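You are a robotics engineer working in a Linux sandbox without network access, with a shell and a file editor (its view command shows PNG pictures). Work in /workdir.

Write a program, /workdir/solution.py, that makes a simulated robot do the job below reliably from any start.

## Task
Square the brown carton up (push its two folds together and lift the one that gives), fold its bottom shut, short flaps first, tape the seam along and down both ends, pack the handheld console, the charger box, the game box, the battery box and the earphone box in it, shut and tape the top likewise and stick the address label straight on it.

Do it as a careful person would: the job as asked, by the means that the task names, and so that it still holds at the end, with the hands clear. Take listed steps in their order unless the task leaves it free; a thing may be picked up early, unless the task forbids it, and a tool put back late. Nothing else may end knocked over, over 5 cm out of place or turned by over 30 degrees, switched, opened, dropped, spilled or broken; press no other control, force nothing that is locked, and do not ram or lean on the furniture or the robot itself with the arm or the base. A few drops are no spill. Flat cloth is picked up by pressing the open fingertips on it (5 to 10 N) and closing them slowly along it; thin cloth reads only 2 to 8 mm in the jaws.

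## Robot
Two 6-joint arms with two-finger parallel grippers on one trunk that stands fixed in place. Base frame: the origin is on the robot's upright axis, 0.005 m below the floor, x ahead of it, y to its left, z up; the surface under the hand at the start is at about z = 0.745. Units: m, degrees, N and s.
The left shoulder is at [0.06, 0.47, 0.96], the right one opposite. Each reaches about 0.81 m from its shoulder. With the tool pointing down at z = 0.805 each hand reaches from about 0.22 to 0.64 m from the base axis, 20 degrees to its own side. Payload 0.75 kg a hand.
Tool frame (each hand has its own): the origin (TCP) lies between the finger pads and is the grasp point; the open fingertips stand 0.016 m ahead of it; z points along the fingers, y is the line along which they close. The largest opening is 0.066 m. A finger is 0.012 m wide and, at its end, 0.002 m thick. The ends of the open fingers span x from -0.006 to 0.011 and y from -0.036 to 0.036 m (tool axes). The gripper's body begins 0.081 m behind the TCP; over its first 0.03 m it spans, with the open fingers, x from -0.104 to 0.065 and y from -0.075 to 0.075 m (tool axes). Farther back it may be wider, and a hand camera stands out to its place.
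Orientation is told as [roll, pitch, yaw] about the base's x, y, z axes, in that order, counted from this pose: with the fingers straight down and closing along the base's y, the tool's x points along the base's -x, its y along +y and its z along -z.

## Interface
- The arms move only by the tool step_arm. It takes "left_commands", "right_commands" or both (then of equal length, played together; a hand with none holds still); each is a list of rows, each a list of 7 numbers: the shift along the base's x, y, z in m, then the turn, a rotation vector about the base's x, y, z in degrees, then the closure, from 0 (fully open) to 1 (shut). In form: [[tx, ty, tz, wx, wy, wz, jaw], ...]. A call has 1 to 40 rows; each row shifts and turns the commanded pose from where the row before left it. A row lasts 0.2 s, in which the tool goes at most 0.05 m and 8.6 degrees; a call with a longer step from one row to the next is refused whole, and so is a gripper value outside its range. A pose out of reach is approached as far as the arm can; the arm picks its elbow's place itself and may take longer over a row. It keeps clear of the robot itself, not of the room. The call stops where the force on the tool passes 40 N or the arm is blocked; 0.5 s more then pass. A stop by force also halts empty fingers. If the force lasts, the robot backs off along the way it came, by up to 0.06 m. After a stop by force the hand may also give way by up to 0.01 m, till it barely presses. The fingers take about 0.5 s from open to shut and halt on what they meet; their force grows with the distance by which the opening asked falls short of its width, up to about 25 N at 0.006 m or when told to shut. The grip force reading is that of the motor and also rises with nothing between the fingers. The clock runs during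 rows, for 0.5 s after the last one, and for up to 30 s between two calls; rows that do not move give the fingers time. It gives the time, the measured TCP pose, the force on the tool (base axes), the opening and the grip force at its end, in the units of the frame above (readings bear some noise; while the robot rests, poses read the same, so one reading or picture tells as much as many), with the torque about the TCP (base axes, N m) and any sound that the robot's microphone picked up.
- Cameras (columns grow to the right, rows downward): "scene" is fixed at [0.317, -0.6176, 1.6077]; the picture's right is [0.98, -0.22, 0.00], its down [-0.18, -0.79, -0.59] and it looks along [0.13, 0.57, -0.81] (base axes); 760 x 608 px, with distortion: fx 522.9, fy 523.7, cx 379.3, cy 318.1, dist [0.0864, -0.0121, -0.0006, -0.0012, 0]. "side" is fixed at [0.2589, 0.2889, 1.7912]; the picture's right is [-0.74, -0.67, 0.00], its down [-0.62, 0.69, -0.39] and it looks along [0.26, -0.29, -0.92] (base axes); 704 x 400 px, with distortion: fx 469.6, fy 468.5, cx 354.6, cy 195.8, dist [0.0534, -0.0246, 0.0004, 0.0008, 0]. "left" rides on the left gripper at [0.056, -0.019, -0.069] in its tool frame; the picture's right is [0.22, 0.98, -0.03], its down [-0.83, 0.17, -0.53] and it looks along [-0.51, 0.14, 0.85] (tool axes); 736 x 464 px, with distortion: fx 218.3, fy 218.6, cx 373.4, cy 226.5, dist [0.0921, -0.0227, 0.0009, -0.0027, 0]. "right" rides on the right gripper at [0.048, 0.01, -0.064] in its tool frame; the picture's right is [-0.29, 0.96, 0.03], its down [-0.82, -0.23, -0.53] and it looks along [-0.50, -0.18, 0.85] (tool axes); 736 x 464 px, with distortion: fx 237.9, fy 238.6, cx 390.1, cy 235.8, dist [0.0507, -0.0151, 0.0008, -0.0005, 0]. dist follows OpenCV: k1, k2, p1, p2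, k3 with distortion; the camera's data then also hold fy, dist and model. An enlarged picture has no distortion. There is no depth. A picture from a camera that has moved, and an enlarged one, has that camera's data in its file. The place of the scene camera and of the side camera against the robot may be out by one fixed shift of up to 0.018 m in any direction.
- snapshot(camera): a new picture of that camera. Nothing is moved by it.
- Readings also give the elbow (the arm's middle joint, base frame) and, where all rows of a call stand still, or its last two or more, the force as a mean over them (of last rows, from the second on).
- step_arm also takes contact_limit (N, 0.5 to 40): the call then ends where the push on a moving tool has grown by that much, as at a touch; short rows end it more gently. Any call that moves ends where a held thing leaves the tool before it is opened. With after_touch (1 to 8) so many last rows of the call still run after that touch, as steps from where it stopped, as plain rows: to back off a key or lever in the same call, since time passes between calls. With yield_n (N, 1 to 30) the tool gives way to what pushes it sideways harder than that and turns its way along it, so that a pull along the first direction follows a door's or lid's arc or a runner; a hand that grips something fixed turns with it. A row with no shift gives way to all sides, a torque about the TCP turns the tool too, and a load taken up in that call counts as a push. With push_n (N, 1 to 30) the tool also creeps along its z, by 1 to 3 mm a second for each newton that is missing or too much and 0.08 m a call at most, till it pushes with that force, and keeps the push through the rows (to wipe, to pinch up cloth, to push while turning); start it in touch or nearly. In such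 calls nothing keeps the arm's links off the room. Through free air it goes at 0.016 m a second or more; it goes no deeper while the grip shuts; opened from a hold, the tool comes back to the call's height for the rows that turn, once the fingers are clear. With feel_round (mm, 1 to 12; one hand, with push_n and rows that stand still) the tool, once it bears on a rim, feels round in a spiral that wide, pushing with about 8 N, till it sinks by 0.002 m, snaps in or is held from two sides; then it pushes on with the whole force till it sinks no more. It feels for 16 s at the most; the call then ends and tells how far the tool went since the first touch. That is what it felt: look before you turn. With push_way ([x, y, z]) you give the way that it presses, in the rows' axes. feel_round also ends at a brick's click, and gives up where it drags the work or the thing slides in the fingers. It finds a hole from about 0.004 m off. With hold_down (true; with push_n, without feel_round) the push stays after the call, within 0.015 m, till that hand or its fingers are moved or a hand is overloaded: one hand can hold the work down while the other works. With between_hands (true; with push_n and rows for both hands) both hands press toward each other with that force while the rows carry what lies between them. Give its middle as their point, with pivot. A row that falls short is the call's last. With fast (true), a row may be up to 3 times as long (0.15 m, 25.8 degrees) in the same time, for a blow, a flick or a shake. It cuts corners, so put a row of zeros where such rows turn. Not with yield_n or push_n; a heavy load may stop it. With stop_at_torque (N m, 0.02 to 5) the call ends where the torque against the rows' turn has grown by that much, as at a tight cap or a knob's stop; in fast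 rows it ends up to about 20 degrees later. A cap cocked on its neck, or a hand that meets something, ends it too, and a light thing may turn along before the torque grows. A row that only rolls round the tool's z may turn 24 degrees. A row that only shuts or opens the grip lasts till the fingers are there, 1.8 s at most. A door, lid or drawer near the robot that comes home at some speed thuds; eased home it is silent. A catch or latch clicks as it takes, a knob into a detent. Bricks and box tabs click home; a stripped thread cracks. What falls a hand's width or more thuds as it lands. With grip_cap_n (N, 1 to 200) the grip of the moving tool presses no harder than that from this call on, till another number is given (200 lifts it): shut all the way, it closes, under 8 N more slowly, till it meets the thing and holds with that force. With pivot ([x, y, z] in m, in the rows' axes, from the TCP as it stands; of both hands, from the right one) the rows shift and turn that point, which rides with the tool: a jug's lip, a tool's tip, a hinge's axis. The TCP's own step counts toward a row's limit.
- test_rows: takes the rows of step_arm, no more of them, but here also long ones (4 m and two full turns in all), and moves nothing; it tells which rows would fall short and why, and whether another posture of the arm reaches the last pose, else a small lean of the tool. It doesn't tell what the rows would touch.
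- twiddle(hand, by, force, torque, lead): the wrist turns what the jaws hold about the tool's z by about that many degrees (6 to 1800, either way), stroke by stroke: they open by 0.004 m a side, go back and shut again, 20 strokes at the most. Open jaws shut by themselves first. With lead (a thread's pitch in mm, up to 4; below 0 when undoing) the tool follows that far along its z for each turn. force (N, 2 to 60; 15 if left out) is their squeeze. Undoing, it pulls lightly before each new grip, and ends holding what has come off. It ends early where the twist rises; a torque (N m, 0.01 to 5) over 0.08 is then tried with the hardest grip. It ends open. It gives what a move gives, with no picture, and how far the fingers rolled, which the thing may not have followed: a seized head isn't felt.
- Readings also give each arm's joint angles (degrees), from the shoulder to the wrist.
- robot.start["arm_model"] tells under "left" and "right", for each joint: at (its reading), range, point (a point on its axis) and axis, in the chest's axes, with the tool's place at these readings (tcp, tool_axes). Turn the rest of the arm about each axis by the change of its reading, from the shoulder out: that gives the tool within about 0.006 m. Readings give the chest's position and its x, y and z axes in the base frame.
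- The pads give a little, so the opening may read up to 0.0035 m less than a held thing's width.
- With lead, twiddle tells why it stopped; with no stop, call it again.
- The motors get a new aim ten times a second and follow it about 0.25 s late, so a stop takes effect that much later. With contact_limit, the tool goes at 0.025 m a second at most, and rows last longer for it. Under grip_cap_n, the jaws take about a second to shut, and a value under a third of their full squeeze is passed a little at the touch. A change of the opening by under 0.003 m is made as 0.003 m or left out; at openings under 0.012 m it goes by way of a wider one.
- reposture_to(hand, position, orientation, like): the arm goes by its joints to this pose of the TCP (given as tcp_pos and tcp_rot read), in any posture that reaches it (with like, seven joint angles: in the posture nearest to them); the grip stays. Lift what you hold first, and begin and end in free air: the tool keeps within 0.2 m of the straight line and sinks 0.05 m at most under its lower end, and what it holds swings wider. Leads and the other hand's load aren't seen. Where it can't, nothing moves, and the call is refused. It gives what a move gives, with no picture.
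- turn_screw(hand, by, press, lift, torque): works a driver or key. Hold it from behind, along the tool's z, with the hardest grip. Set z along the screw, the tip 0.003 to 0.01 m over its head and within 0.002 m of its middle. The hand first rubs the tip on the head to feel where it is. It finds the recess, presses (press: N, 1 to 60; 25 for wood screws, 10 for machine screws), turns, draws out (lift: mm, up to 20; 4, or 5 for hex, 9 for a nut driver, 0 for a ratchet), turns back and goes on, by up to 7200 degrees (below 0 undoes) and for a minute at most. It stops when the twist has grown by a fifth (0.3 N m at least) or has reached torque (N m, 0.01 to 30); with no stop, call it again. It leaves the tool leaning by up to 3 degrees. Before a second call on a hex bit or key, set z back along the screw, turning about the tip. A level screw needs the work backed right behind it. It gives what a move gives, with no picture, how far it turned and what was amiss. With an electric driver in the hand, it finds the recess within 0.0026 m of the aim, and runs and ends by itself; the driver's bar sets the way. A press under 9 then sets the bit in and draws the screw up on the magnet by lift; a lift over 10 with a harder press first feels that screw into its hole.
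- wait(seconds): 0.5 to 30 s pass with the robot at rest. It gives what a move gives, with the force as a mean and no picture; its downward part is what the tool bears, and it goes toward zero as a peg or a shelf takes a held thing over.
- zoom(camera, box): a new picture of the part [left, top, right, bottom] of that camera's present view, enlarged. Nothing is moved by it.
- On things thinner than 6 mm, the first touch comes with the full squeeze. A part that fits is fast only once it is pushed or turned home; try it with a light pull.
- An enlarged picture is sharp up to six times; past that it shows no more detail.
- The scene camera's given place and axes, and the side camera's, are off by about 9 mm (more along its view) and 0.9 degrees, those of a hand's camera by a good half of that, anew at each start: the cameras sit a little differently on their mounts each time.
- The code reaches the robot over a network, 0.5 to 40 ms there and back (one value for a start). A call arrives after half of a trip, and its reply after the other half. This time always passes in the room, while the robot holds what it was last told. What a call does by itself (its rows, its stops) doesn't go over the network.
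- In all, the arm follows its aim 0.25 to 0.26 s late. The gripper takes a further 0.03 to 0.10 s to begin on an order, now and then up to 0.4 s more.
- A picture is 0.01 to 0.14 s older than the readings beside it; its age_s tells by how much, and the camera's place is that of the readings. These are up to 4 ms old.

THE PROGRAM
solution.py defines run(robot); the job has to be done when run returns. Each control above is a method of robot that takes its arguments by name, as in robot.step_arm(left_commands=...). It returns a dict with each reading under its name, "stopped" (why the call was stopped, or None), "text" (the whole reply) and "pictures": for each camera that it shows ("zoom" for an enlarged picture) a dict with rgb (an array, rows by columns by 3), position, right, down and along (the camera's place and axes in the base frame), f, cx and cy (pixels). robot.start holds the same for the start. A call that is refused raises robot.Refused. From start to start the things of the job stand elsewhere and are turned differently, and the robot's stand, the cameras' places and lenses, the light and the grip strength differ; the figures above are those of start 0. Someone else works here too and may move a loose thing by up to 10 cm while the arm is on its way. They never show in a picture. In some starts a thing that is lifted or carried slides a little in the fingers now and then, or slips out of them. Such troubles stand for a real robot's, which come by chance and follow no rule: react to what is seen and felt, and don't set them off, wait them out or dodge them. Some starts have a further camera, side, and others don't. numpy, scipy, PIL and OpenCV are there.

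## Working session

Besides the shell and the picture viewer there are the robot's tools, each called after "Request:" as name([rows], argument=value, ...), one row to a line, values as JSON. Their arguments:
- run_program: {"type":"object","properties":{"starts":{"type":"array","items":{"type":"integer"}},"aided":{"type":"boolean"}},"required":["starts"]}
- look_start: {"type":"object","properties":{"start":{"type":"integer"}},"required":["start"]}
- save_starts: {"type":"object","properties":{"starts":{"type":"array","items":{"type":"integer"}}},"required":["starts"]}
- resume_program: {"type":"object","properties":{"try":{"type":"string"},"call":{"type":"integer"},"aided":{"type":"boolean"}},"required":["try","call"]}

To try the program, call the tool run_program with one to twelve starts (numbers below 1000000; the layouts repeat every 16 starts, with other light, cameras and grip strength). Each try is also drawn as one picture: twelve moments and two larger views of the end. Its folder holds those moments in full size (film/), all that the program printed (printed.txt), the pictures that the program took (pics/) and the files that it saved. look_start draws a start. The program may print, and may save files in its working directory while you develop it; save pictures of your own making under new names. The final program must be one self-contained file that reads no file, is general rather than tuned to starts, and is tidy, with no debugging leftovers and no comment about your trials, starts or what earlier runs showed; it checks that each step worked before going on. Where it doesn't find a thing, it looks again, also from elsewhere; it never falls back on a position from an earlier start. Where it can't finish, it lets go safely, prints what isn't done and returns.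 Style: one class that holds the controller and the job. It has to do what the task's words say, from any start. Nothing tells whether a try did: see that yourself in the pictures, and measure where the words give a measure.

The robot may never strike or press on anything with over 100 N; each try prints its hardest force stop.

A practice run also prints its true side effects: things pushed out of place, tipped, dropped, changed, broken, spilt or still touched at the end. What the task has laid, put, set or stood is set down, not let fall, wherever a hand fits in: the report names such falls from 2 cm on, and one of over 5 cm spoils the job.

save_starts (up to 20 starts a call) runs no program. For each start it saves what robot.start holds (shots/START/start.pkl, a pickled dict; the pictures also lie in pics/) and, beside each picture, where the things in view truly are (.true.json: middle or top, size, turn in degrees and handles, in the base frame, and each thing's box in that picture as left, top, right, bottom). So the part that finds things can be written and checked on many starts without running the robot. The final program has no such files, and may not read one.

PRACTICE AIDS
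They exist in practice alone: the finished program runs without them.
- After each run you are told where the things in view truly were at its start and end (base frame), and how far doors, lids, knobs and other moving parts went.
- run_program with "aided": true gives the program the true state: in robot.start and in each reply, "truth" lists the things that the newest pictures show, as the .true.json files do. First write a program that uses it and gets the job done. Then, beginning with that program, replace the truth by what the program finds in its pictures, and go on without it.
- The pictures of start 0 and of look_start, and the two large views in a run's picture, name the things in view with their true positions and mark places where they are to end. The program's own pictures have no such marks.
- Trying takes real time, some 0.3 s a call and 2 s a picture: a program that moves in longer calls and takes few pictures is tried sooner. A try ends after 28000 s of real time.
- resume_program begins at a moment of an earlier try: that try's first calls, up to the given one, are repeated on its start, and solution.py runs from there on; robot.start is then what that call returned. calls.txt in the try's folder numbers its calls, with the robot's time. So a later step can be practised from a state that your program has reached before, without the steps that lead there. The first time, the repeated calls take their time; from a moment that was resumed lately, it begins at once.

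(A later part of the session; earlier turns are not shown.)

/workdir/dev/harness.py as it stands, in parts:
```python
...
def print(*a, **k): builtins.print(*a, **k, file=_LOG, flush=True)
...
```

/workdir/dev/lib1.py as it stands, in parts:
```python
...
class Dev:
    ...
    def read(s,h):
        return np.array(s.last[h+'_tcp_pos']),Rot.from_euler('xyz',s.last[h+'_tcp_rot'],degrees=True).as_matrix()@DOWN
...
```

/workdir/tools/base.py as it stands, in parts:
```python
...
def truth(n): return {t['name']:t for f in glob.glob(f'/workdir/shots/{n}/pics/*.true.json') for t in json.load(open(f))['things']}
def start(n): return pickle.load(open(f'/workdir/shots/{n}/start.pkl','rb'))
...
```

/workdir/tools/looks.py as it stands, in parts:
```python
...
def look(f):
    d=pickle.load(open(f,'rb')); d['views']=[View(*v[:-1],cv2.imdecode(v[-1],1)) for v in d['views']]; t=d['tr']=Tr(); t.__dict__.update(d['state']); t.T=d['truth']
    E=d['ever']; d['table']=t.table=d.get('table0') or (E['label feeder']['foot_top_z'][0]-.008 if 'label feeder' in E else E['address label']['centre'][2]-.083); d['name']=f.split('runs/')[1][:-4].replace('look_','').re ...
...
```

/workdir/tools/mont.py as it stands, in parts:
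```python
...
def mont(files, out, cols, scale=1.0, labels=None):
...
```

```bash
cd /workdir; for f in tools/build.sh tools/log.sh tools/logs.sh tools/looks.py tools/sub.py tools/base.py tmp/p1.py; do echo "#### $f"; cat $f; done; ls tools
```

```text
#### tools/build.sh
#!/bin/bash
# build.sh 'python lines for run(robot)'  -> solution.py with harness
cd /workdir; cat src/a_head.py src/a2_sight.py src/b_core.py src/c_see.py src/d_job.py dev/harness.py > solution.py; echo "def run(robot):" >> solution.py; echo "$1" | sed 's/^/    /' >> solution.py
#### tools/log.sh
#!/bin/bash
cd /workdir; R=${RUN:-$(ls -dt runs/* | head -1)}; echo $R; cut -c1-${1:-260} $R/log.txt
#### tools/logs.sh
#!/bin/bash
# logs.sh N [cols] [egrep -v pattern] : logs of the N newest runs
cd /workdir; for R in $(ls -d runs/* | sort | tail -$1); do echo "#### $R"; grep -Ev "${3:-^$}" $R/log.txt | sed 's/  */ /g' | cut -c1-${2:-200}; done
#### tools/looks.py
"""offline access to look_*.pkl"""
import pickle,glob,sys,time,os
from functools import partial
exec(open('/workdir/src/a_head.py').read()); exec(open('/workdir/src/a2_sight.py').read())
sys.path.insert(0,'/workdir/tools'); from mont import mont
np.set_printoptions(precision=3,suppress=True,linewidth=220); cv2.setNumThreads(1)
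def r(v,k=1,n=0): return np.round(np.asarray(v,float)*k,n).astype(int if n==0 else float).tolist()
_h=open('/workdir/dev/harness.py').read(); exec('class Tr:\n'+_h[_h.index('    def true_sleeve'):_h.index('class Aided')]+'    def on_table(s,p): return [np.array([p[0],p[1],s.table])]')
def look(f):
    d=pickle.load(open(f,'rb')); d['views']=[View(*v[:-1],cv2.imdecode(v[-1],1)) for v in d['views']]; t=d['tr']=Tr(); t.__dict__.update(d['state']); t.T=d['truth']
    E=d['ever']; d['table']=t.table=d.get('table0') or (E['label feeder']['foot_top_z'][0]-.008 if 'label feeder' in E else E['address label']['centre'][2]-.083); d['name']=f.split('runs/')[1][:-4].replace('look_','').replace('_start','s'); return d
def drawn(views,lines,plates,half=.2,size=380):
    at=lines.mean((0,1)); out=[]
    for v in views:
        v=facing_view(v,at,half); k=size/len(v.rgb); im=cv2.resize(v.rgb[...,::-1],(size,size),interpolation=cv2.INTER_CUBIC)
        P=np.vstack([np.linspace(a,b,2+int(np.linalg.norm(b-a)/half*25)) for a,b in lines]); P=P[unhidden(v,plates,P)]
        for p in project(v,P): cv2.circle(im,tuple(int(((c+.5)*k-.5)*8) for c in p),5,(0,255,0),-1,cv2.LINE_AA,3)
        out.append(im)
    return out
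#### tools/sub.py
def sub(f,*pairs):
    f='/workdir/'+f; s=open(f).read()
    for a,b in zip(pairs[::2],pairs[1::2]):
        assert s.count(a)==1,(s.count(a),a); s=s.replace(a,b)
    open(f,'w').write(s)
def method(f,text):
    """replace (or append) whole methods/functions given in text"""
    import re
    f='/workdir/'+f; s=open(f).read(); ind=re.search(r'^( *)def ',text,re.M).group(1)
    for part in re.split(r'^(?=%sdef )'%ind,text,flags=re.M):
        if not part.strip(): continue
        name=re.match(r' *def (\w+)',part).group(1); part=part.rstrip('\n')+'\n'
        m=list(re.finditer(r'^%sdef %s\(.*\n(?:(?:\n)*%s .*\n)*'%(ind,name,ind),s,re.M))
        s=s[:m[-1].start()]+part+s[m[-1].end():] if m else s.rstrip('\n')+('\n\n' if ind else '\n\n\n')+part
    open(f,'w').write(s)
#### tools/base.py
import re
src=open('/workdir/dev/lib0.py').read().split('import builtins')[0]
exec(src); exec(open('/workdir/dev/kin.py').read())
import sys; sys.path.insert(0,'/workdir/tools')
from mont import mont
from scipy.optimize import least_squares
class Cam:
    def __init__(s,k):
        s.p=np.array(k['position'],float); s.R=Rot.from_matrix(np.c_[k['right'],k['down'],k['along']]).as_matrix(); s.f=np.array([k['f'],k.get('fy',k['f'])]); s.c=np.array([k['cx'],k['cy']]); s.d=np.array(k.get('dist',[0]*5),float); s.rgb=k.get('rgb')
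    def proj(s,P,dx=None):
        p,R=(s.p,s.R) if dx is None else (s.p+dx[:3]*1e-3,rmat(dx[3:6])@s.R)
        c=(np.asarray(P)-p)@R; z=np.maximum(c[...,2],1e-3); x,y=c[...,0]/z,c[...,1]/z; r=np.minimum(x*x+y*y,3.5); k1,k2,p1,p2,_=s.d; g=1+k1*r+k2*r*r
        return np.stack([x*g+2*p1*x*y*(r<3.5)+p2*(r+2*x*x)*(r<3.5),y*g+p1*(r+2*y*y)*(r<3.5)+2*p2*x*y*(r<3.5)],-1)*s.f+s.c
    def ray(s,uv):
        K=np.array([[s.f[0],0,s.c[0]],[0,s.f[1],s.c[1]],[0,0,1]]); n=cv2.undistortPoints(np.array(uv,float).reshape(-1,1,2),K,s.d).reshape(-1,2)
        return np.c_[n,np.ones(len(n))]@s.R.T
    def onz(s,uv,z):
        r=s.ray(uv); return s.p+r*((z-s.p[2])/r[:,2:3])
def load(f):
    k=json.load(open(f[:-4]+'.json')); k['rgb']=cv2.imread(f)[...,::-1].copy(); return Cam(k)
def rect(c,yaw,a,b,z):
    u=Rz(yaw)@X; f=Rz(yaw)@Y; c=np.r_[c[:2],z]; P=[c+i*a/2*u+j*b/2*f for i,j in((-1,-1),(1,-1),(1,1),(-1,1))]; return [(P[i],P[(i+1)%4]) for i in range(4)]
def truth_segs(T):
    S=[]
    for n,t in T.items():
        if n=='brown carton':
            u=Rz(t['yaw'])@X; f=np.cross(Z,u); c=np.array(t['centre'])+.075*u; S+=rect(c,t['yaw'],.364,.251,c[2]+.008); c[2]+=.01
            for g in(-1,1):
                for e in(-.003,.003): S.append((c+(e-.035)*u+g*.05*f,c+(e-.035)*u+g*.125*f))
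        elif 'foot_top_z' in t and 'gun' not in n and ('box' in n or 'board' in n or 'label' in n or 'handheld' in n) and t['centre'][1]>-.55: S+=rect(t['centre'],t['yaw'],*t['size'][:2],t['foot_top_z'][1])
    return S
def draw(im,cam,S,col,dx=None):
    for a,b in S:
        P=np.linspace(a,b,12)
        if ((P-cam.p)@cam.R[:,2]).min()<.02: continue
        cv2.polylines(im,[np.int32(np.clip(cam.proj(P,dx),-3000,3000)*8)],False,col,1,cv2.LINE_AA,3)
def topdown(cam,z,x0,x1,y0,y1,res=.001,grid=.05):
    xs=np.arange(x1,x0,-res); ys=np.arange(y1,y0,-res); P=np.stack([*np.meshgrid(xs,ys,indexing='ij'),np.full((len(xs),len(ys)),z)],-1)
    uv=cam.proj(P).astype(np.float32); im=cv2.remap(cam.rgb[...,::-1].copy(),uv[...,0],uv[...,1],cv2.INTER_CUBIC)
    if grid:
        for x in np.arange(np.ceil(x0/grid)*grid,x1,grid):
            for y in np.arange(np.ceil(y0/grid)*grid,y1,grid): cv2.circle(im,(int((y1-y)/res),int((x1-x)/res)),1,(0,255,0),-1)
    return im
def truth(n): return {t['name']:t for f in glob.glob(f'/workdir/shots/{n}/pics/*.true.json') for t in json.load(open(f))['things']}
def start(n): return pickle.load(open(f'/workdir/shots/{n}/start.pkl','rb'))
import glob
def tablez(T):
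    return T['brown carton']['foot_top_z'][0] if 'brown carton' in T else T['address label']['centre'][2]-.083
#### tmp/p1.py
exec(open('/workdir/tools/looks.py').read())
rng=np.random.default_rng(1); ims=[]
for f in sorted(glob.glob('/workdir/runs/*/look_*.pkl')):
    if not any(k in f for k in sys.argv[1].split(',')): continue
    d=look(f); t=d['tr']; t0=time.process_time()
    if d.get('half')==.22 and d['stage'] in('table','open','square'):
        T=np.r_[t.true_sleeve(),d['table']]; sh=sleeve_shape; K=[1e3,1e3,1,1,1e3]
        p,q=fit(d['views'],sh,T+rng.uniform(-1,1,5)*[.08,.08,20,5*(T[3]>5),.005],[.12,.12,30,12*(T[3]>5),.012])
    elif d.get('half')==.2:
        T=t.true_carton(); sh=partial(carton_shape,table=d['table'],rim=t.rim+(.002 if t.rim>.14 else 0)); K=[1e3,1e3,1,1,1,1,1,1]
        p,q=fit(d['views'],sh,T+rng.uniform(-1,1,8)*[.08,.08,20,4,5,5,5,5],[.12,.12,30,10,12,12,12,12])
    else: continue
    print(d['name'],len(d['views']),r(p-T,K,1),'q %.2f'%q,'t %.1f'%(time.process_time()-t0))
ba.py
base.py
build.sh
dry.py
dry2.py
fit.py
last.sh
log.sh
logs.sh
looks.py
mont.py
sfm.py
sub.py
```

```bash
cd /workdir && ls runs | tail -30 | tr '\n' ' '; echo; ls runs/072_start1 runs/072_start10 runs/066_start9 runs/069_start9 runs/070_start9 runs/068_start9 | tr '\n' ' '; df -h . | tail -1; cat tools/dry2.py; cat tools/mont.py
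```

```text
046_start9 047_start9 048_start9 049_start9 050_start9 051_start9 052_start9 053_start9 054_start9 055_start9 056_start9 057_start9 058_start9 059_start9 060_start9 061_start9 062_start9 063_start9 064_start9 065_start9 066_start9 067_start9 068_start9 069_start9 070_start9 071_start9 072_start1 072_start10 072_start12 072_start5 
runs/066_start9: calls.txt film film.png log.txt long2.pkl look_017_pack.pkl look_018_pack.pkl look_019_pack.pkl look_020_pack.pkl look_021_pack.pkl look_022_pack.pkl look_023_pack.pkl look_024_pack.pkl look_025_pack.pkl look_026_pack.pkl look_027_pack.pkl look_028_short2.pkl look_029_slide3.pkl pack.pkl pics printed.txt short2.pkl slide3.pkl solution.py  runs/068_start9: calls.txt end.pkl film film.png log.txt long2.pkl look_030_long2.pkl look_031_tape2.pkl look_032_tape2.pkl look_033_tape2.pkl pics printed.txt solution.py tape2.pkl  runs/069_start9: calls.txt end.pkl film film.png label.pkl log.txt look_034_label.pkl pics pinched.pkl printed.txt solution.py  runs/070_start9: calls.txt end.pkl film film.png label.pkl laid.pkl log.txt over.pkl pics printed.txt solution.py  runs/072_start1: calls.txt film film.png log.txt long1.pkl look_001_survey.pkl look_002_table.pkl look_003_table.pkl look_004_open.pkl look_005_open.pkl look_006_square.pkl look_007_stand.pkl look_008_short1.pkl look_009_slide1.pkl open.pkl pics printed.txt short1.pkl shots.pkl slide1.pkl solution.py square.pkl stand.pkl survey.pkl table.pkl  runs/072_start10: calls.txt film film.png log.txt look_001_survey.pkl look_002_table.pkl look_003_table.pkl open.pkl pics printed.txt shots.pkl solution.py survey.pkl table.pkl /dev/vda        252G  3.5G   78G   5% /
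"""kinematic dry run of solution.py (new structure): dry2.py start ; prints per stage the tightest figures"""
import sys,os,glob,runpy,pickle,json,numpy as np
os.environ['DRY']='1'; os.chdir('/workdir/tmp'); G={'__name__':'sol'}; exec(compile(open('/workdir/solution.py').read(),'/workdir/solution.py','exec'),G); globals().update({k:v for k,v in G.items() if k not in('print','__name__')})
st=pickle.load(open(f'/workdir/shots/{sys.argv[1]}/start.pkl','rb'))
T={t['name']:t for f in glob.glob(f'/workdir/shots/{sys.argv[1]}/pics/*.true.json') for t in json.load(open(f))['things']}
box=lambda x,y,z:[[a,b,-c] for a in np.linspace(*x,3) for b in np.linspace(*y,5) for c in z]
BODY=np.array(box((-.02,.02),(-.076,.076),(.095,.115))+box((.045,.065),(-.02,.02),(.09,.11))+box((-.113,-.06),(-.025,.025),(.11,.155))+box((-.03,.03),(-.03,.03),(.15,.2,.25)))
S={}; J=[]
class R:
    class Refused(Exception): pass
    t=0; start=dict(st,truth=list(T.values()))
    def out(s):
        o=dict(st,truth=list(T.values()),time=s.t,pictures=dict(st['pictures'],zoom=st['pictures']['scene']))
        for h in HANDS:
            if J:
                j=J[0]; a=forward(h,j.goal[h]-j.offset[h]); o[h+'_tcp_pos']=a.place-TIP*a.axes[:,2]; o[h+'_tcp_rot']=Rotation.from_matrix(a.axes@DOWN).as_euler('xyz',degrees=True); o[h+'_width']=getattr(j,'expect',0) or .066*(1-j.jaw[h])
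        return o
    def step_arm(s,**k): s.t+=.2*max(len(v) for v in k.values() if isinstance(v,list))+.5; return s.out()
    def __getattr__(s,n): return lambda **k:s.out()
play=Job.play
def spy(j,paths,*a,**k):
    J[:]=[j]; d=S.setdefault(j.stage,{})
    def low(k,v):
        if k not in d or v<d[k][0]: d[k]=(round(float(v)),j.n+1)
    for i in range(max(map(len,paths.values()))):
        P={}
        for h in HANDS:
            q=paths[h][min(i,len(paths[h])-1)][0] if h in paths else j.goal[h]; A=forward(h,q); P[h]=A.place+BODY@A.axes.T
            low(h[0]+'q3',q[2]); low(h[0]+'q5',q[4]); low(h[0]+'lim',min((q-LOWEST)[[0,1,3,5]].min(),(HIGHEST-q).min())); low(h[0]+'z',1e3*(P[h][:,2]-np.where(P[h][:,0]<.18,.833,getattr(j,'table',.74))).min())
        low('gap',1e3*np.linalg.norm(P['left'][:,None]-P['right'],axis=2).min())
    if str(j.n+1) in sys.argv[2:]:
        for h,p in paths.items():
            for s in p[::max(1,len(p)//8)]+p[-1:]: print(j.n+1,h,s[0].round().astype(int),forward(h,s[0]).place.round(3),forward(h,s[0]).wrist.round(3))
    try: play(j,paths,*a,**k)
    except RuntimeError as e:
        print('!!',j.stage,j.n+1,e)
        for h,p in paths.items():
            if h in str(e): print(np.round([j.goal[h]]+[s[0] for s in p][::max(1,len(p)//8)]+[p[-1][0]]).astype(int).tolist())
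            j.goal[h],j.jaw[h],j.push[h]=p[-1]
        j.call('wait')
Job.play=spy; Dev.save=lambda s,t:None
rb=R(); run(rb)
for k,d in S.items(): print(k,' '.join('%s=%d@%d'%(n,*v) for n,v in d.items() if v[0]<{'q3':52,'q5':22,'lim':10,'z':50,'ap':70}[n[1:]]))
print('t',round(rb.t)); os.system('grep -A12 -E "Traceback|File" /workdir/tmp/log.txt')
import sys, numpy as np, cv2
def mont(files, out, cols, scale=1.0, labels=None):
    ims=[cv2.imread(f) if isinstance(f,str) else f for f in files]
    ims=[cv2.resize(i,None,fx=scale,fy=scale,interpolation=cv2.INTER_AREA if scale<1 else cv2.INTER_CUBIC) for i in ims]
    h=max(i.shape[0] for i in ims); w=max(i.shape[1] for i in ims)
    rows=(len(ims)+cols-1)//cols
    M=np.zeros((rows*h,cols*w,3),np.uint8)
    for k,i in enumerate(ims):
        r,c=divmod(k,cols)
        M[r*h:r*h+i.shape[0],c*w:c*w+i.shape[1]]=i
        t=labels[k] if labels else (files[k][-28:] if isinstance(files[k],str) else str(k))
        cv2.putText(M,str(t),(c*w+3,r*h+14),0,0.45,(0,255,255),1)
    cv2.imwrite(out,M)
if __name__=='__main__':
    mont(sys.argv[4:],sys.argv[1],int(sys.argv[2]),float(sys.argv[3]))
```

```bash
cd /workdir && python3 - <<'E'
exec(open('/workdir/tools/base.py').read())
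for n in list(range(16))+[16,25,32,41,50,57,67,73,84,101,118,135]:
    T=truth(n); f=lambda k:('%.2f %.2f %4d'%(*T[k]['centre'][:2],T[k]['yaw'])) if k in T else '       -      '
    print('%3d'%n,n%16,'|'.join(f(k) for k in ('brown carton','red tape gun','address label','black job board')),'side' in start(n)['pictures'], np.round(start(n)['pictures']['scene']['position'],2))
print({k for n in range(16) for k in truth(n)})
E
```

```text
  0 0 0.40 0.07  -82|       -      |0.31 -0.42 -101|       -       True [ 0.32 -0.62  1.61]
  1 1 0.50 0.06 -115|       -      |0.41 -0.40  -96|0.57 0.35 -117 True [ 0.14 -0.54  1.55]
  2 2 0.49 0.08 -103|       -      |0.33 -0.42 -103|       -       True [-0.64 -0.94  1.8 ]
  3 3 0.49 0.04 -101|0.38 -0.26  -14|0.29 -0.36 -104|0.59 0.37  -24 True [-0.06 -0.3   1.59]
  4 4        -      |       -      |0.35 -0.45 -106|       -       True [ 0.58 -0.64  1.62]
  5 5 0.47 0.05  -92|       -      |0.42 -0.39  -88|       -       True [ 0.39 -0.99  1.68]
  6 6 0.47 0.16  -95|       -      |0.46 -0.35  -83|0.41 0.49  -84 True [ 0.89 -0.47  1.51]
  7 7 0.51 0.07 -101|0.41 -0.28   -2|0.34 -0.39  -92|       -       True [ 0.55 -0.97  1.7 ]
  8 8 0.45 0.12  -93|0.48 -0.23    5|0.43 -0.36  -85|0.47 0.45   73 True [ 0.18 -0.69  1.6 ]
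  9 9 0.45 0.08  -89|       -      |0.39 -0.38  -91|       -       True [ 0.89 -0.63  1.88]
 10 10        -      |0.47 -0.25   14|0.41 -0.38  -86|0.59 0.51   84 True [0.01 0.56 1.67]
 11 11 0.38 0.10  -90|0.40 -0.24   -2|0.34 -0.36  -92|       -       True [-0.44 -1.04  1.83]
 12 12 0.41 0.16  -71|       -      |0.41 -0.34  -72|       -       True [ 0.84 -0.73  1.8 ]
 13 13 0.47 0.13  -93|       -      |0.42 -0.36  -88|       -       True [ 0.65 -0.57  1.57]
 14 14 0.46 0.12  -96|       -      |0.34 -0.36 -101|       -       True [ 0.17 -0.45  1.66]
 15 15 0.50 0.16  -90|0.46 -0.23    5|0.41 -0.35  -85|       -       True [ 0.52 -0.88  1.74]
 16 0 0.40 0.07  -82|       -      |0.31 -0.42 -101|       -       True [ 0.23 -0.79  1.36]
 25 9 0.45 0.08  -89|       -      |0.39 -0.38  -91|       -       True [ 0.89 -0.5   1.48]
 32 0 0.40 0.07  -82|       -      |0.31 -0.42 -101|       -       True [-0.45 -0.94  1.99]
 41 9 0.45 0.08  -89|0.45 -0.26   -1|0.39 -0.38  -91|0.49 0.42 -110 True [-0.06 -0.76  1.97]
 50 2 0.49 0.08 -103|0.42 -0.31  -13|0.33 -0.42 -103|       -       True [0.89 0.41 1.7 ]
 57 9 0.45 0.08  -89|       -      |0.39 -0.38  -91|0.49 0.42 -110 True [ 0.14 -0.79  1.54]
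 67 3 0.49 0.04 -101|0.38 -0.26  -14|0.29 -0.36 -104|       -       True [ 0.74 -0.61  1.52]
 73 9 0.45 0.08  -89|       -      |0.39 -0.38  -91|       -       True [ 0.24 -0.73  1.37]
 84 4 0.49 0.02 -118|       -      |0.35 -0.45 -106|0.63 0.36 -109 True [ 0.14 -0.59  1.58]
101 5 0.47 0.05  -92|       -      |0.42 -0.39  -88|       -       True [ 0.47 -0.63  1.57]
118 6 0.47 0.16  -95|       -      |0.46 -0.35  -83|0.41 0.49  -84 True [-0.18 -0.97  2.04]
135 7 0.51 0.07 -101|0.41 -0.28   -2|0.34 -0.39  -92|0.57 0.34 -101 True [0.3  0.5  1.65]
{'black plug', 'brown carton back wall', 'address label', 'brown carton front bottom flap', 'brown carton left bottom flap', 'brown carton inside', 'brown carton', 'earphone box', 'brown carton back top flap', 'handheld console', 'brown carton right top flap', 'cream job board', 'red plug', 'game box', 'brown carton front top flap', 'brown carton back bottom flap', 'label feeder', 'charger box', 'brown carton left wall', 'brown carton right wall', 'battery box', 'red tape gun', 'white plug', 'brown carton right bottom flap', 'black job board'}
```

```bash
cd /workdir && cat > tmp/v1.py <<'E'
exec(open('/workdir/tools/looks.py').read())
ims=[]
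for f in sys.argv[3:]:
    d=look('/workdir/runs/'+f); ims+=[v.rgb[...,::-1] for v in d['views']]
mont(ims,'/workdir/tmp/v.png',int(sys.argv[1]),float(sys.argv[2]))
E
python3 tmp/v1.py 2 1 072_start10/look_002_table.pkl 072_start5/look_002_table.pkl
```

```text
(no output)
```

View /workdir/tmp/v.png

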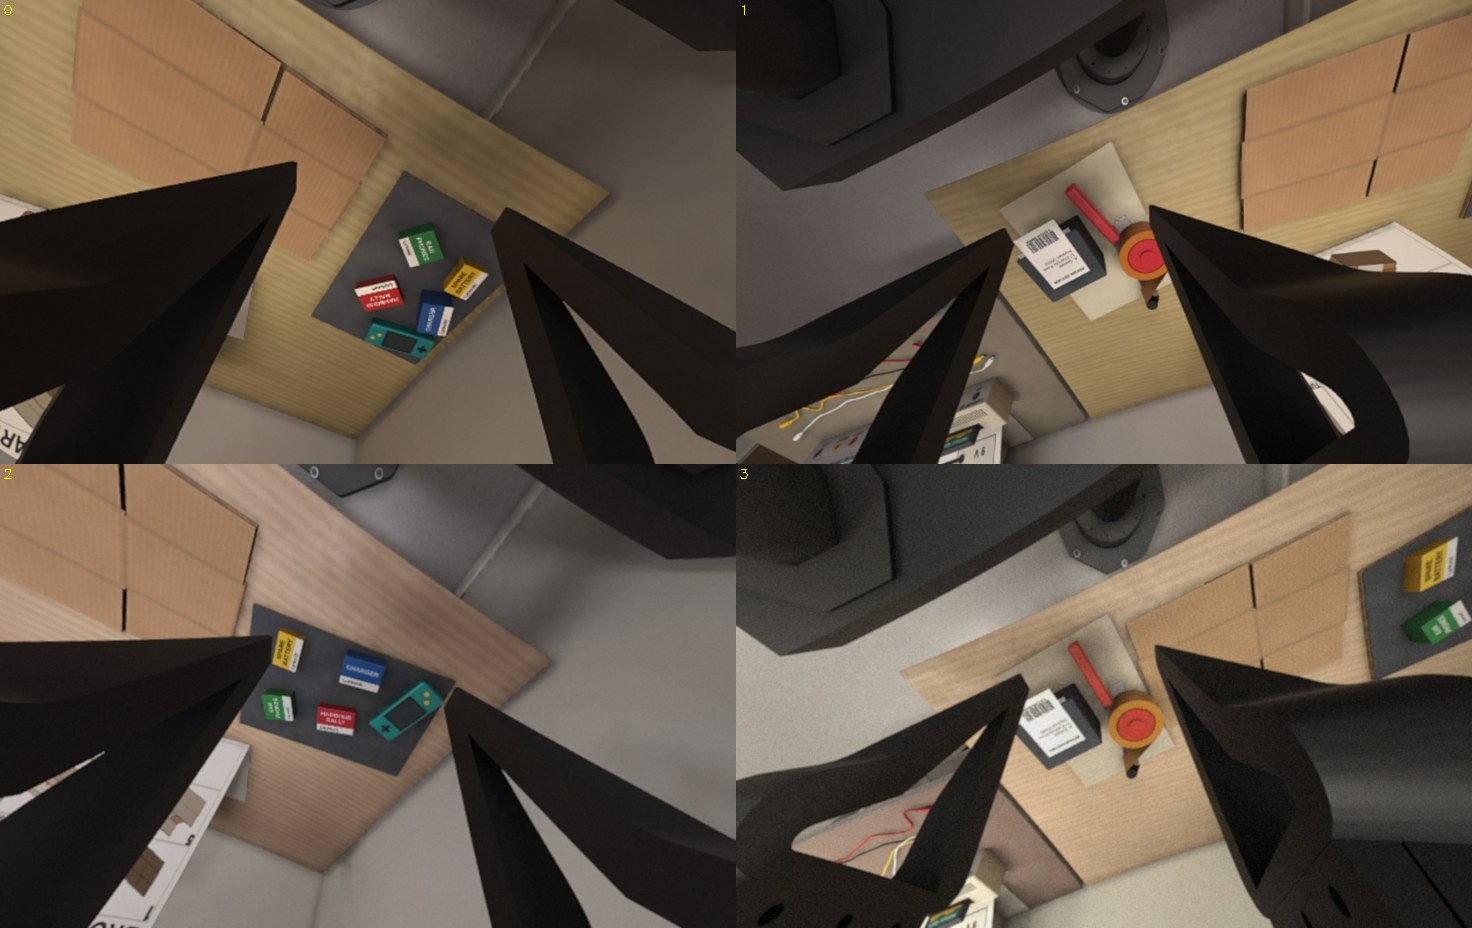

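Request:
save_starts(starts=[200,213,226,239,252,265,278,291,304,317,330,343,356,369,382,395,1004,1010,1021,1030])

```text
shots/200: start.pkl, pics/000_scene.true.json, pics/000_right.true.json, pics/000_left.true.json, pics/000_side.true.json
shots/213: start.pkl, pics/000_scene.true.json, pics/000_right.true.json, pics/000_left.true.json, pics/000_side.true.json
shots/226: start.pkl, pics/000_scene.true.json, pics/000_right.true.json, pics/000_left.true.json, pics/000_side.true.json
shots/239: start.pkl, pics/000_scene.true.json, pics/000_right.true.json, pics/000_left.true.json, pics/000_side.true.json
shots/252: start.pkl, pics/000_scene.true.json, pics/000_right.true.json, pics/000_left.true.json, pics/000_side.true.json
shots/265: start.pkl, pics/000_scene.true.json, pics/000_right.true.json, pics/000_left.true.json, pics/000_side.true.json
shots/278: start.pkl, pics/000_scene.true.json, pics/000_right.true.json, pics/000_left.true.json, pics/000_side.true.json
shots/291: start.pkl, pics/000_scene.true.json, pics/000_right.true.json, pics/000_left.true.json, pics/000_side.true.json
shots/304: start.pkl, pics/000_scene.true.json, pics/000_right.true.json, pics/000_left.true.json, pics/000_side.true.json
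shots/317: start.pkl, pics/000_scene.true.json, pics/000_right.true.json, pics/000_left.true.json, pics/000_side.true.json
shots/330: start.pkl, pics/000_scene.true.json, pics/000_right.true.json, pics/000_left.true.json, pics/000_side.true.json
shots/343: start.pkl, pics/000_scene.true.json, pics/000_right.true.json, pics/000_left.true.json, pics/000_side.true.json
shots/356: start.pkl, pics/000_scene.true.json, pics/000_right.true.json, pics/000_left.true.json, pics/000_side.true.json
shots/369: start.pkl, pics/000_scene.true.json, pics/000_right.true.json, pics/000_left.true.json, pics/000_side.true.json
shots/382: start.pkl, pics/000_scene.true.json, pics/000_right.true.json, pics/000_left.true.json, pics/000_side.true.json
shots/395: start.pkl, pics/000_scene.true.json, pics/000_right.true.json, pics/000_left.true.json, pics/000_side.true.json
shots/1004: start.pkl, pics/000_scene.true.json, pics/000_right.true.json, pics/000_left.true.json, pics/000_side.true.json
shots/1010: start.pkl, pics/000_scene.true.json, pics/000_right.true.json, pics/000_left.true.json, pics/000_side.true.json
shots/1021: start.pkl, pics/000_scene.true.json, pics/000_right.true.json, pics/000_left.true.json, pics/000_side.true.json
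shots/1030: start.pkl, pics/000_scene.true.json, pics/000_right.true.json, pics/000_left.true.json, pics/000_side.true.json
```

```bash
cd /workdir && python3 - <<'E'
exec(open('/workdir/tools/base.py').read())
import os
N=sorted(int(d) for d in os.listdir('shots') if d.isdigit()); A={}
for n in N:
    for k,t in truth(n).items():
        if 'size' in t and 'plug' not in k and 'carton ' not in k: A.setdefault(k,[]).append([*t['size'],t.get('tilt',0),t['foot_top_z'][1]-t['foot_top_z'][0]])
for k,v in A.items(): print(k,len(v),np.min(v,0).round(3),np.max(v,0).round(3))
print([n for n in N if 'side' not in start(n)['pictures']])
L={}
for n in N:
    for k,t in truth(n).items():
        if k in('brown carton','cream job board','black job board','red tape gun'): L.setdefault(n%16,{})[k]=t
for n in range(16):
    T=L[n]; f=lambda k:('%.2f %5.2f %4d'%(*T[k]['centre'][:2],T[k]['yaw'])) if k in T else '       -       '
    print('%2d'%n,'|'.join(f(k) for k in ('brown carton','red tape gun','cream job board','black job board')),[T[k]['size'][:2] for k in T if 'board' in k])
E
cat runs/072_start5/log.txt | cut -c1-220; ls runs/072_start5/film
```

```text
brown carton 41 [0.22  0.101 0.004 0.    0.003] [0.22  0.101 0.004 0.    0.004]
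handheld console 48 [0.117 0.051 0.019 0.    0.018] [0.125 0.055 0.02  0.    0.02 ]
charger box 48 [0.06  0.044 0.031 0.    0.031] [0.07  0.052 0.037 0.    0.037]
game box 48 [0.065 0.048 0.017 0.    0.017] [0.075 0.056 0.019 0.    0.02 ]
battery box 48 [0.055 0.037 0.018 0.    0.018] [0.065 0.043 0.022 0.    0.022]
earphone box 48 [0.048 0.048 0.024 0.    0.024] [0.056 0.056 0.028 0.    0.029]
address label 48 [0.076 0.114 0.    0.    0.001] [0.076 0.114 0.    0.    0.002]
black job board 17 [0.24  0.34  0.008 0.    0.008] [0.24  0.34  0.008 0.    0.008]
red tape gun 14 [0.307 0.125 0.058 0.    0.058] [0.307 0.125 0.058 0.    0.058]
label feeder 5 [0.12  0.118 0.075 0.    0.075] [0.12  0.118 0.075 0.    0.075]
cream job board 5 [0.24  0.34  0.008 0.    0.008] [0.24  0.34  0.008 0.    0.008]
[]
 0 0.40  0.07  -82|       -       |       -       |       -        []
 1 0.50  0.06 -115|       -       |       -       |0.57  0.35 -117 [[0.24, 0.34]]
 2 0.49  0.08 -103|0.42 -0.31  -13|       -       |       -        []
 3 0.49  0.04 -101|0.38 -0.26  -14|       -       |0.59  0.37  -24 [[0.24, 0.34]]
 4 0.49  0.02 -118|       -       |       -       |0.63  0.36 -109 [[0.24, 0.34]]
 5 0.47  0.05  -92|       -       |       -       |0.54  0.37 -172 [[0.24, 0.34]]
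 6 0.47  0.16  -95|0.51 -0.23    7|0.52 -0.29  -83|0.41  0.49  -84 [[0.24, 0.34], [0.24, 0.34]]
 7 0.51  0.07 -101|0.41 -0.28   -2|       -       |0.57  0.34 -101 [[0.24, 0.34]]
 8 0.45  0.12  -93|0.48 -0.23    5|0.49 -0.29  -85|0.47  0.45   72 [[0.24, 0.34], [0.24, 0.34]]
 9 0.45  0.08  -89|0.45 -0.26   -1|0.46 -0.32  -91|0.49  0.42 -110 [[0.24, 0.34], [0.24, 0.34]]
10        -       |0.47 -0.25   14|       -       |0.59  0.51   84 [[0.24, 0.34]]
11 0.38  0.10  -90|0.40 -0.24   -2|       -       |       -        []
12 0.41  0.16  -71|       -       |       -       |0.35  0.53   93 [[0.24, 0.34]]
13 0.47  0.13  -93|       -       |       -       |       -        []
14 0.46  0.12  -96|       -       |       -       |       -        []
15 0.50  0.16  -90|0.46 -0.23    5|       -       |       -        []
== survey call 0 t 0 cpu 0
adjust {'left': 2784, 'right': 1656, 'scene': 519, 'side': 582} {'left': array([-2.365,  0.424, -0.277,  5.913, -1.249,  1.184]), 'right': array([-0.791,  0.076,  0.134,  0.969,  0.373,  3.749])}
== table call 49 t 51 cpu 16
  sleeve [  0.45   0.1  -90.     2.  ] -> [  0.47    0.054 -92.      2.   ]
  boards [array([  0.481,  -0.333, -88.   ]), array([   0.542,    0.367, -172.   ])] [ 0.472 -0.273  2.   ] [0.24, 0.34, 0.008] [0.22, 0.101, 0.004]
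== open call 57 t 72 cpu 16
  room [  0.47    0.054 -92.   ] [  0.42    0.065 -98.   ]
  sleeve [  0.42    0.065 -98.      2.   ] -> [  0.424   0.066 -97.      2.   ]
  room [  0.424   0.066 -97.   ] [  0.424   0.066 -97.   ]
  sleeve [  0.468   0.065 -90.     32.   ] -> [  0.424   0.097 -98.      2.   ]
== square call 77 t 109 cpu 17
  !! 78 None ["left hand out of reach, approached as far as the arm can: row 22 (row 22: the arm would meet the robot's body; short by 0.006 m and 0.0 degrees)"]
  File "solution.py", line 560, in square_sleeve
  File "solution.py", line 367, in fly
  File "solution.py", line 362, in move
  File "solution.py", line 908, in play
  File "solution.py", line 327, in play
RuntimeError: the arms were stopped: left hand out of reach, approached as far as the arm can: row 22 (row 22: the arm would meet the robot's body; short by 0.006 m and 0.0 degrees)

   78 l [277, 85, 820] err [0, 0, 0] F [-3, 4, -1] w 66 q3 117 r [385, -200, 767] err [0, 0, 0] F [1, 0, 0] w 66 q3 108 backW=178 rightW=2 C[424, 97, 746] -98/0
00_0s.png
01_5s.png
02_17s.png
03_25s.png
04_38s.png
05_50s.png
06_69s.png
07_75s.png
08_89s.png
09_98s.png
10_114s.png
11_114s.png
```

```bash
cd /workdir && cat runs/072_start5/calls.txt | sed -n 58,78p | cut -c1-100; ls runs/072_start5/*.pkl; python3 tmp/v1.py 4 0.55 072_start5/look_004_open.pkl 072_start5/look_005_open.pkl; python3 tools/mont.py tmp/w.png 2 0.8 runs/072_start5/film/08_89s.png runs/072_start5/film/09_98s.png
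```

```text
58 75.0 s step_arm
59 79.8 s step_arm
60 82.1 s step_arm
61 82.2 s snapshot
62 82.2 s snapshot
63 82.2 s zoom
64 82.3 s zoom
65 84.8 s step_arm
66 86.3 s step_arm
67 89.2 s step_arm
68 90.9 s step_arm
69 98.5 s step_arm
70 102.0 s wait
71 105.1 s step_arm
72 106.8 s step_arm
73 109.0 s step_arm
74 109.0 s snapshot
75 109.1 s snapshot
76 109.1 s zoom
77 109.1 s zoom
78 114.2 s step_arm
runs/072_start5/look_001_survey.pkl
runs/072_start5/look_002_table.pkl
runs/072_start5/look_003_table.pkl
runs/072_start5/look_004_open.pkl
runs/072_start5/look_005_open.pkl
runs/072_start5/open.pkl
runs/072_start5/shots.pkl
runs/072_start5/square.pkl
runs/072_start5/survey.pkl
runs/072_start5/table.pkl
```

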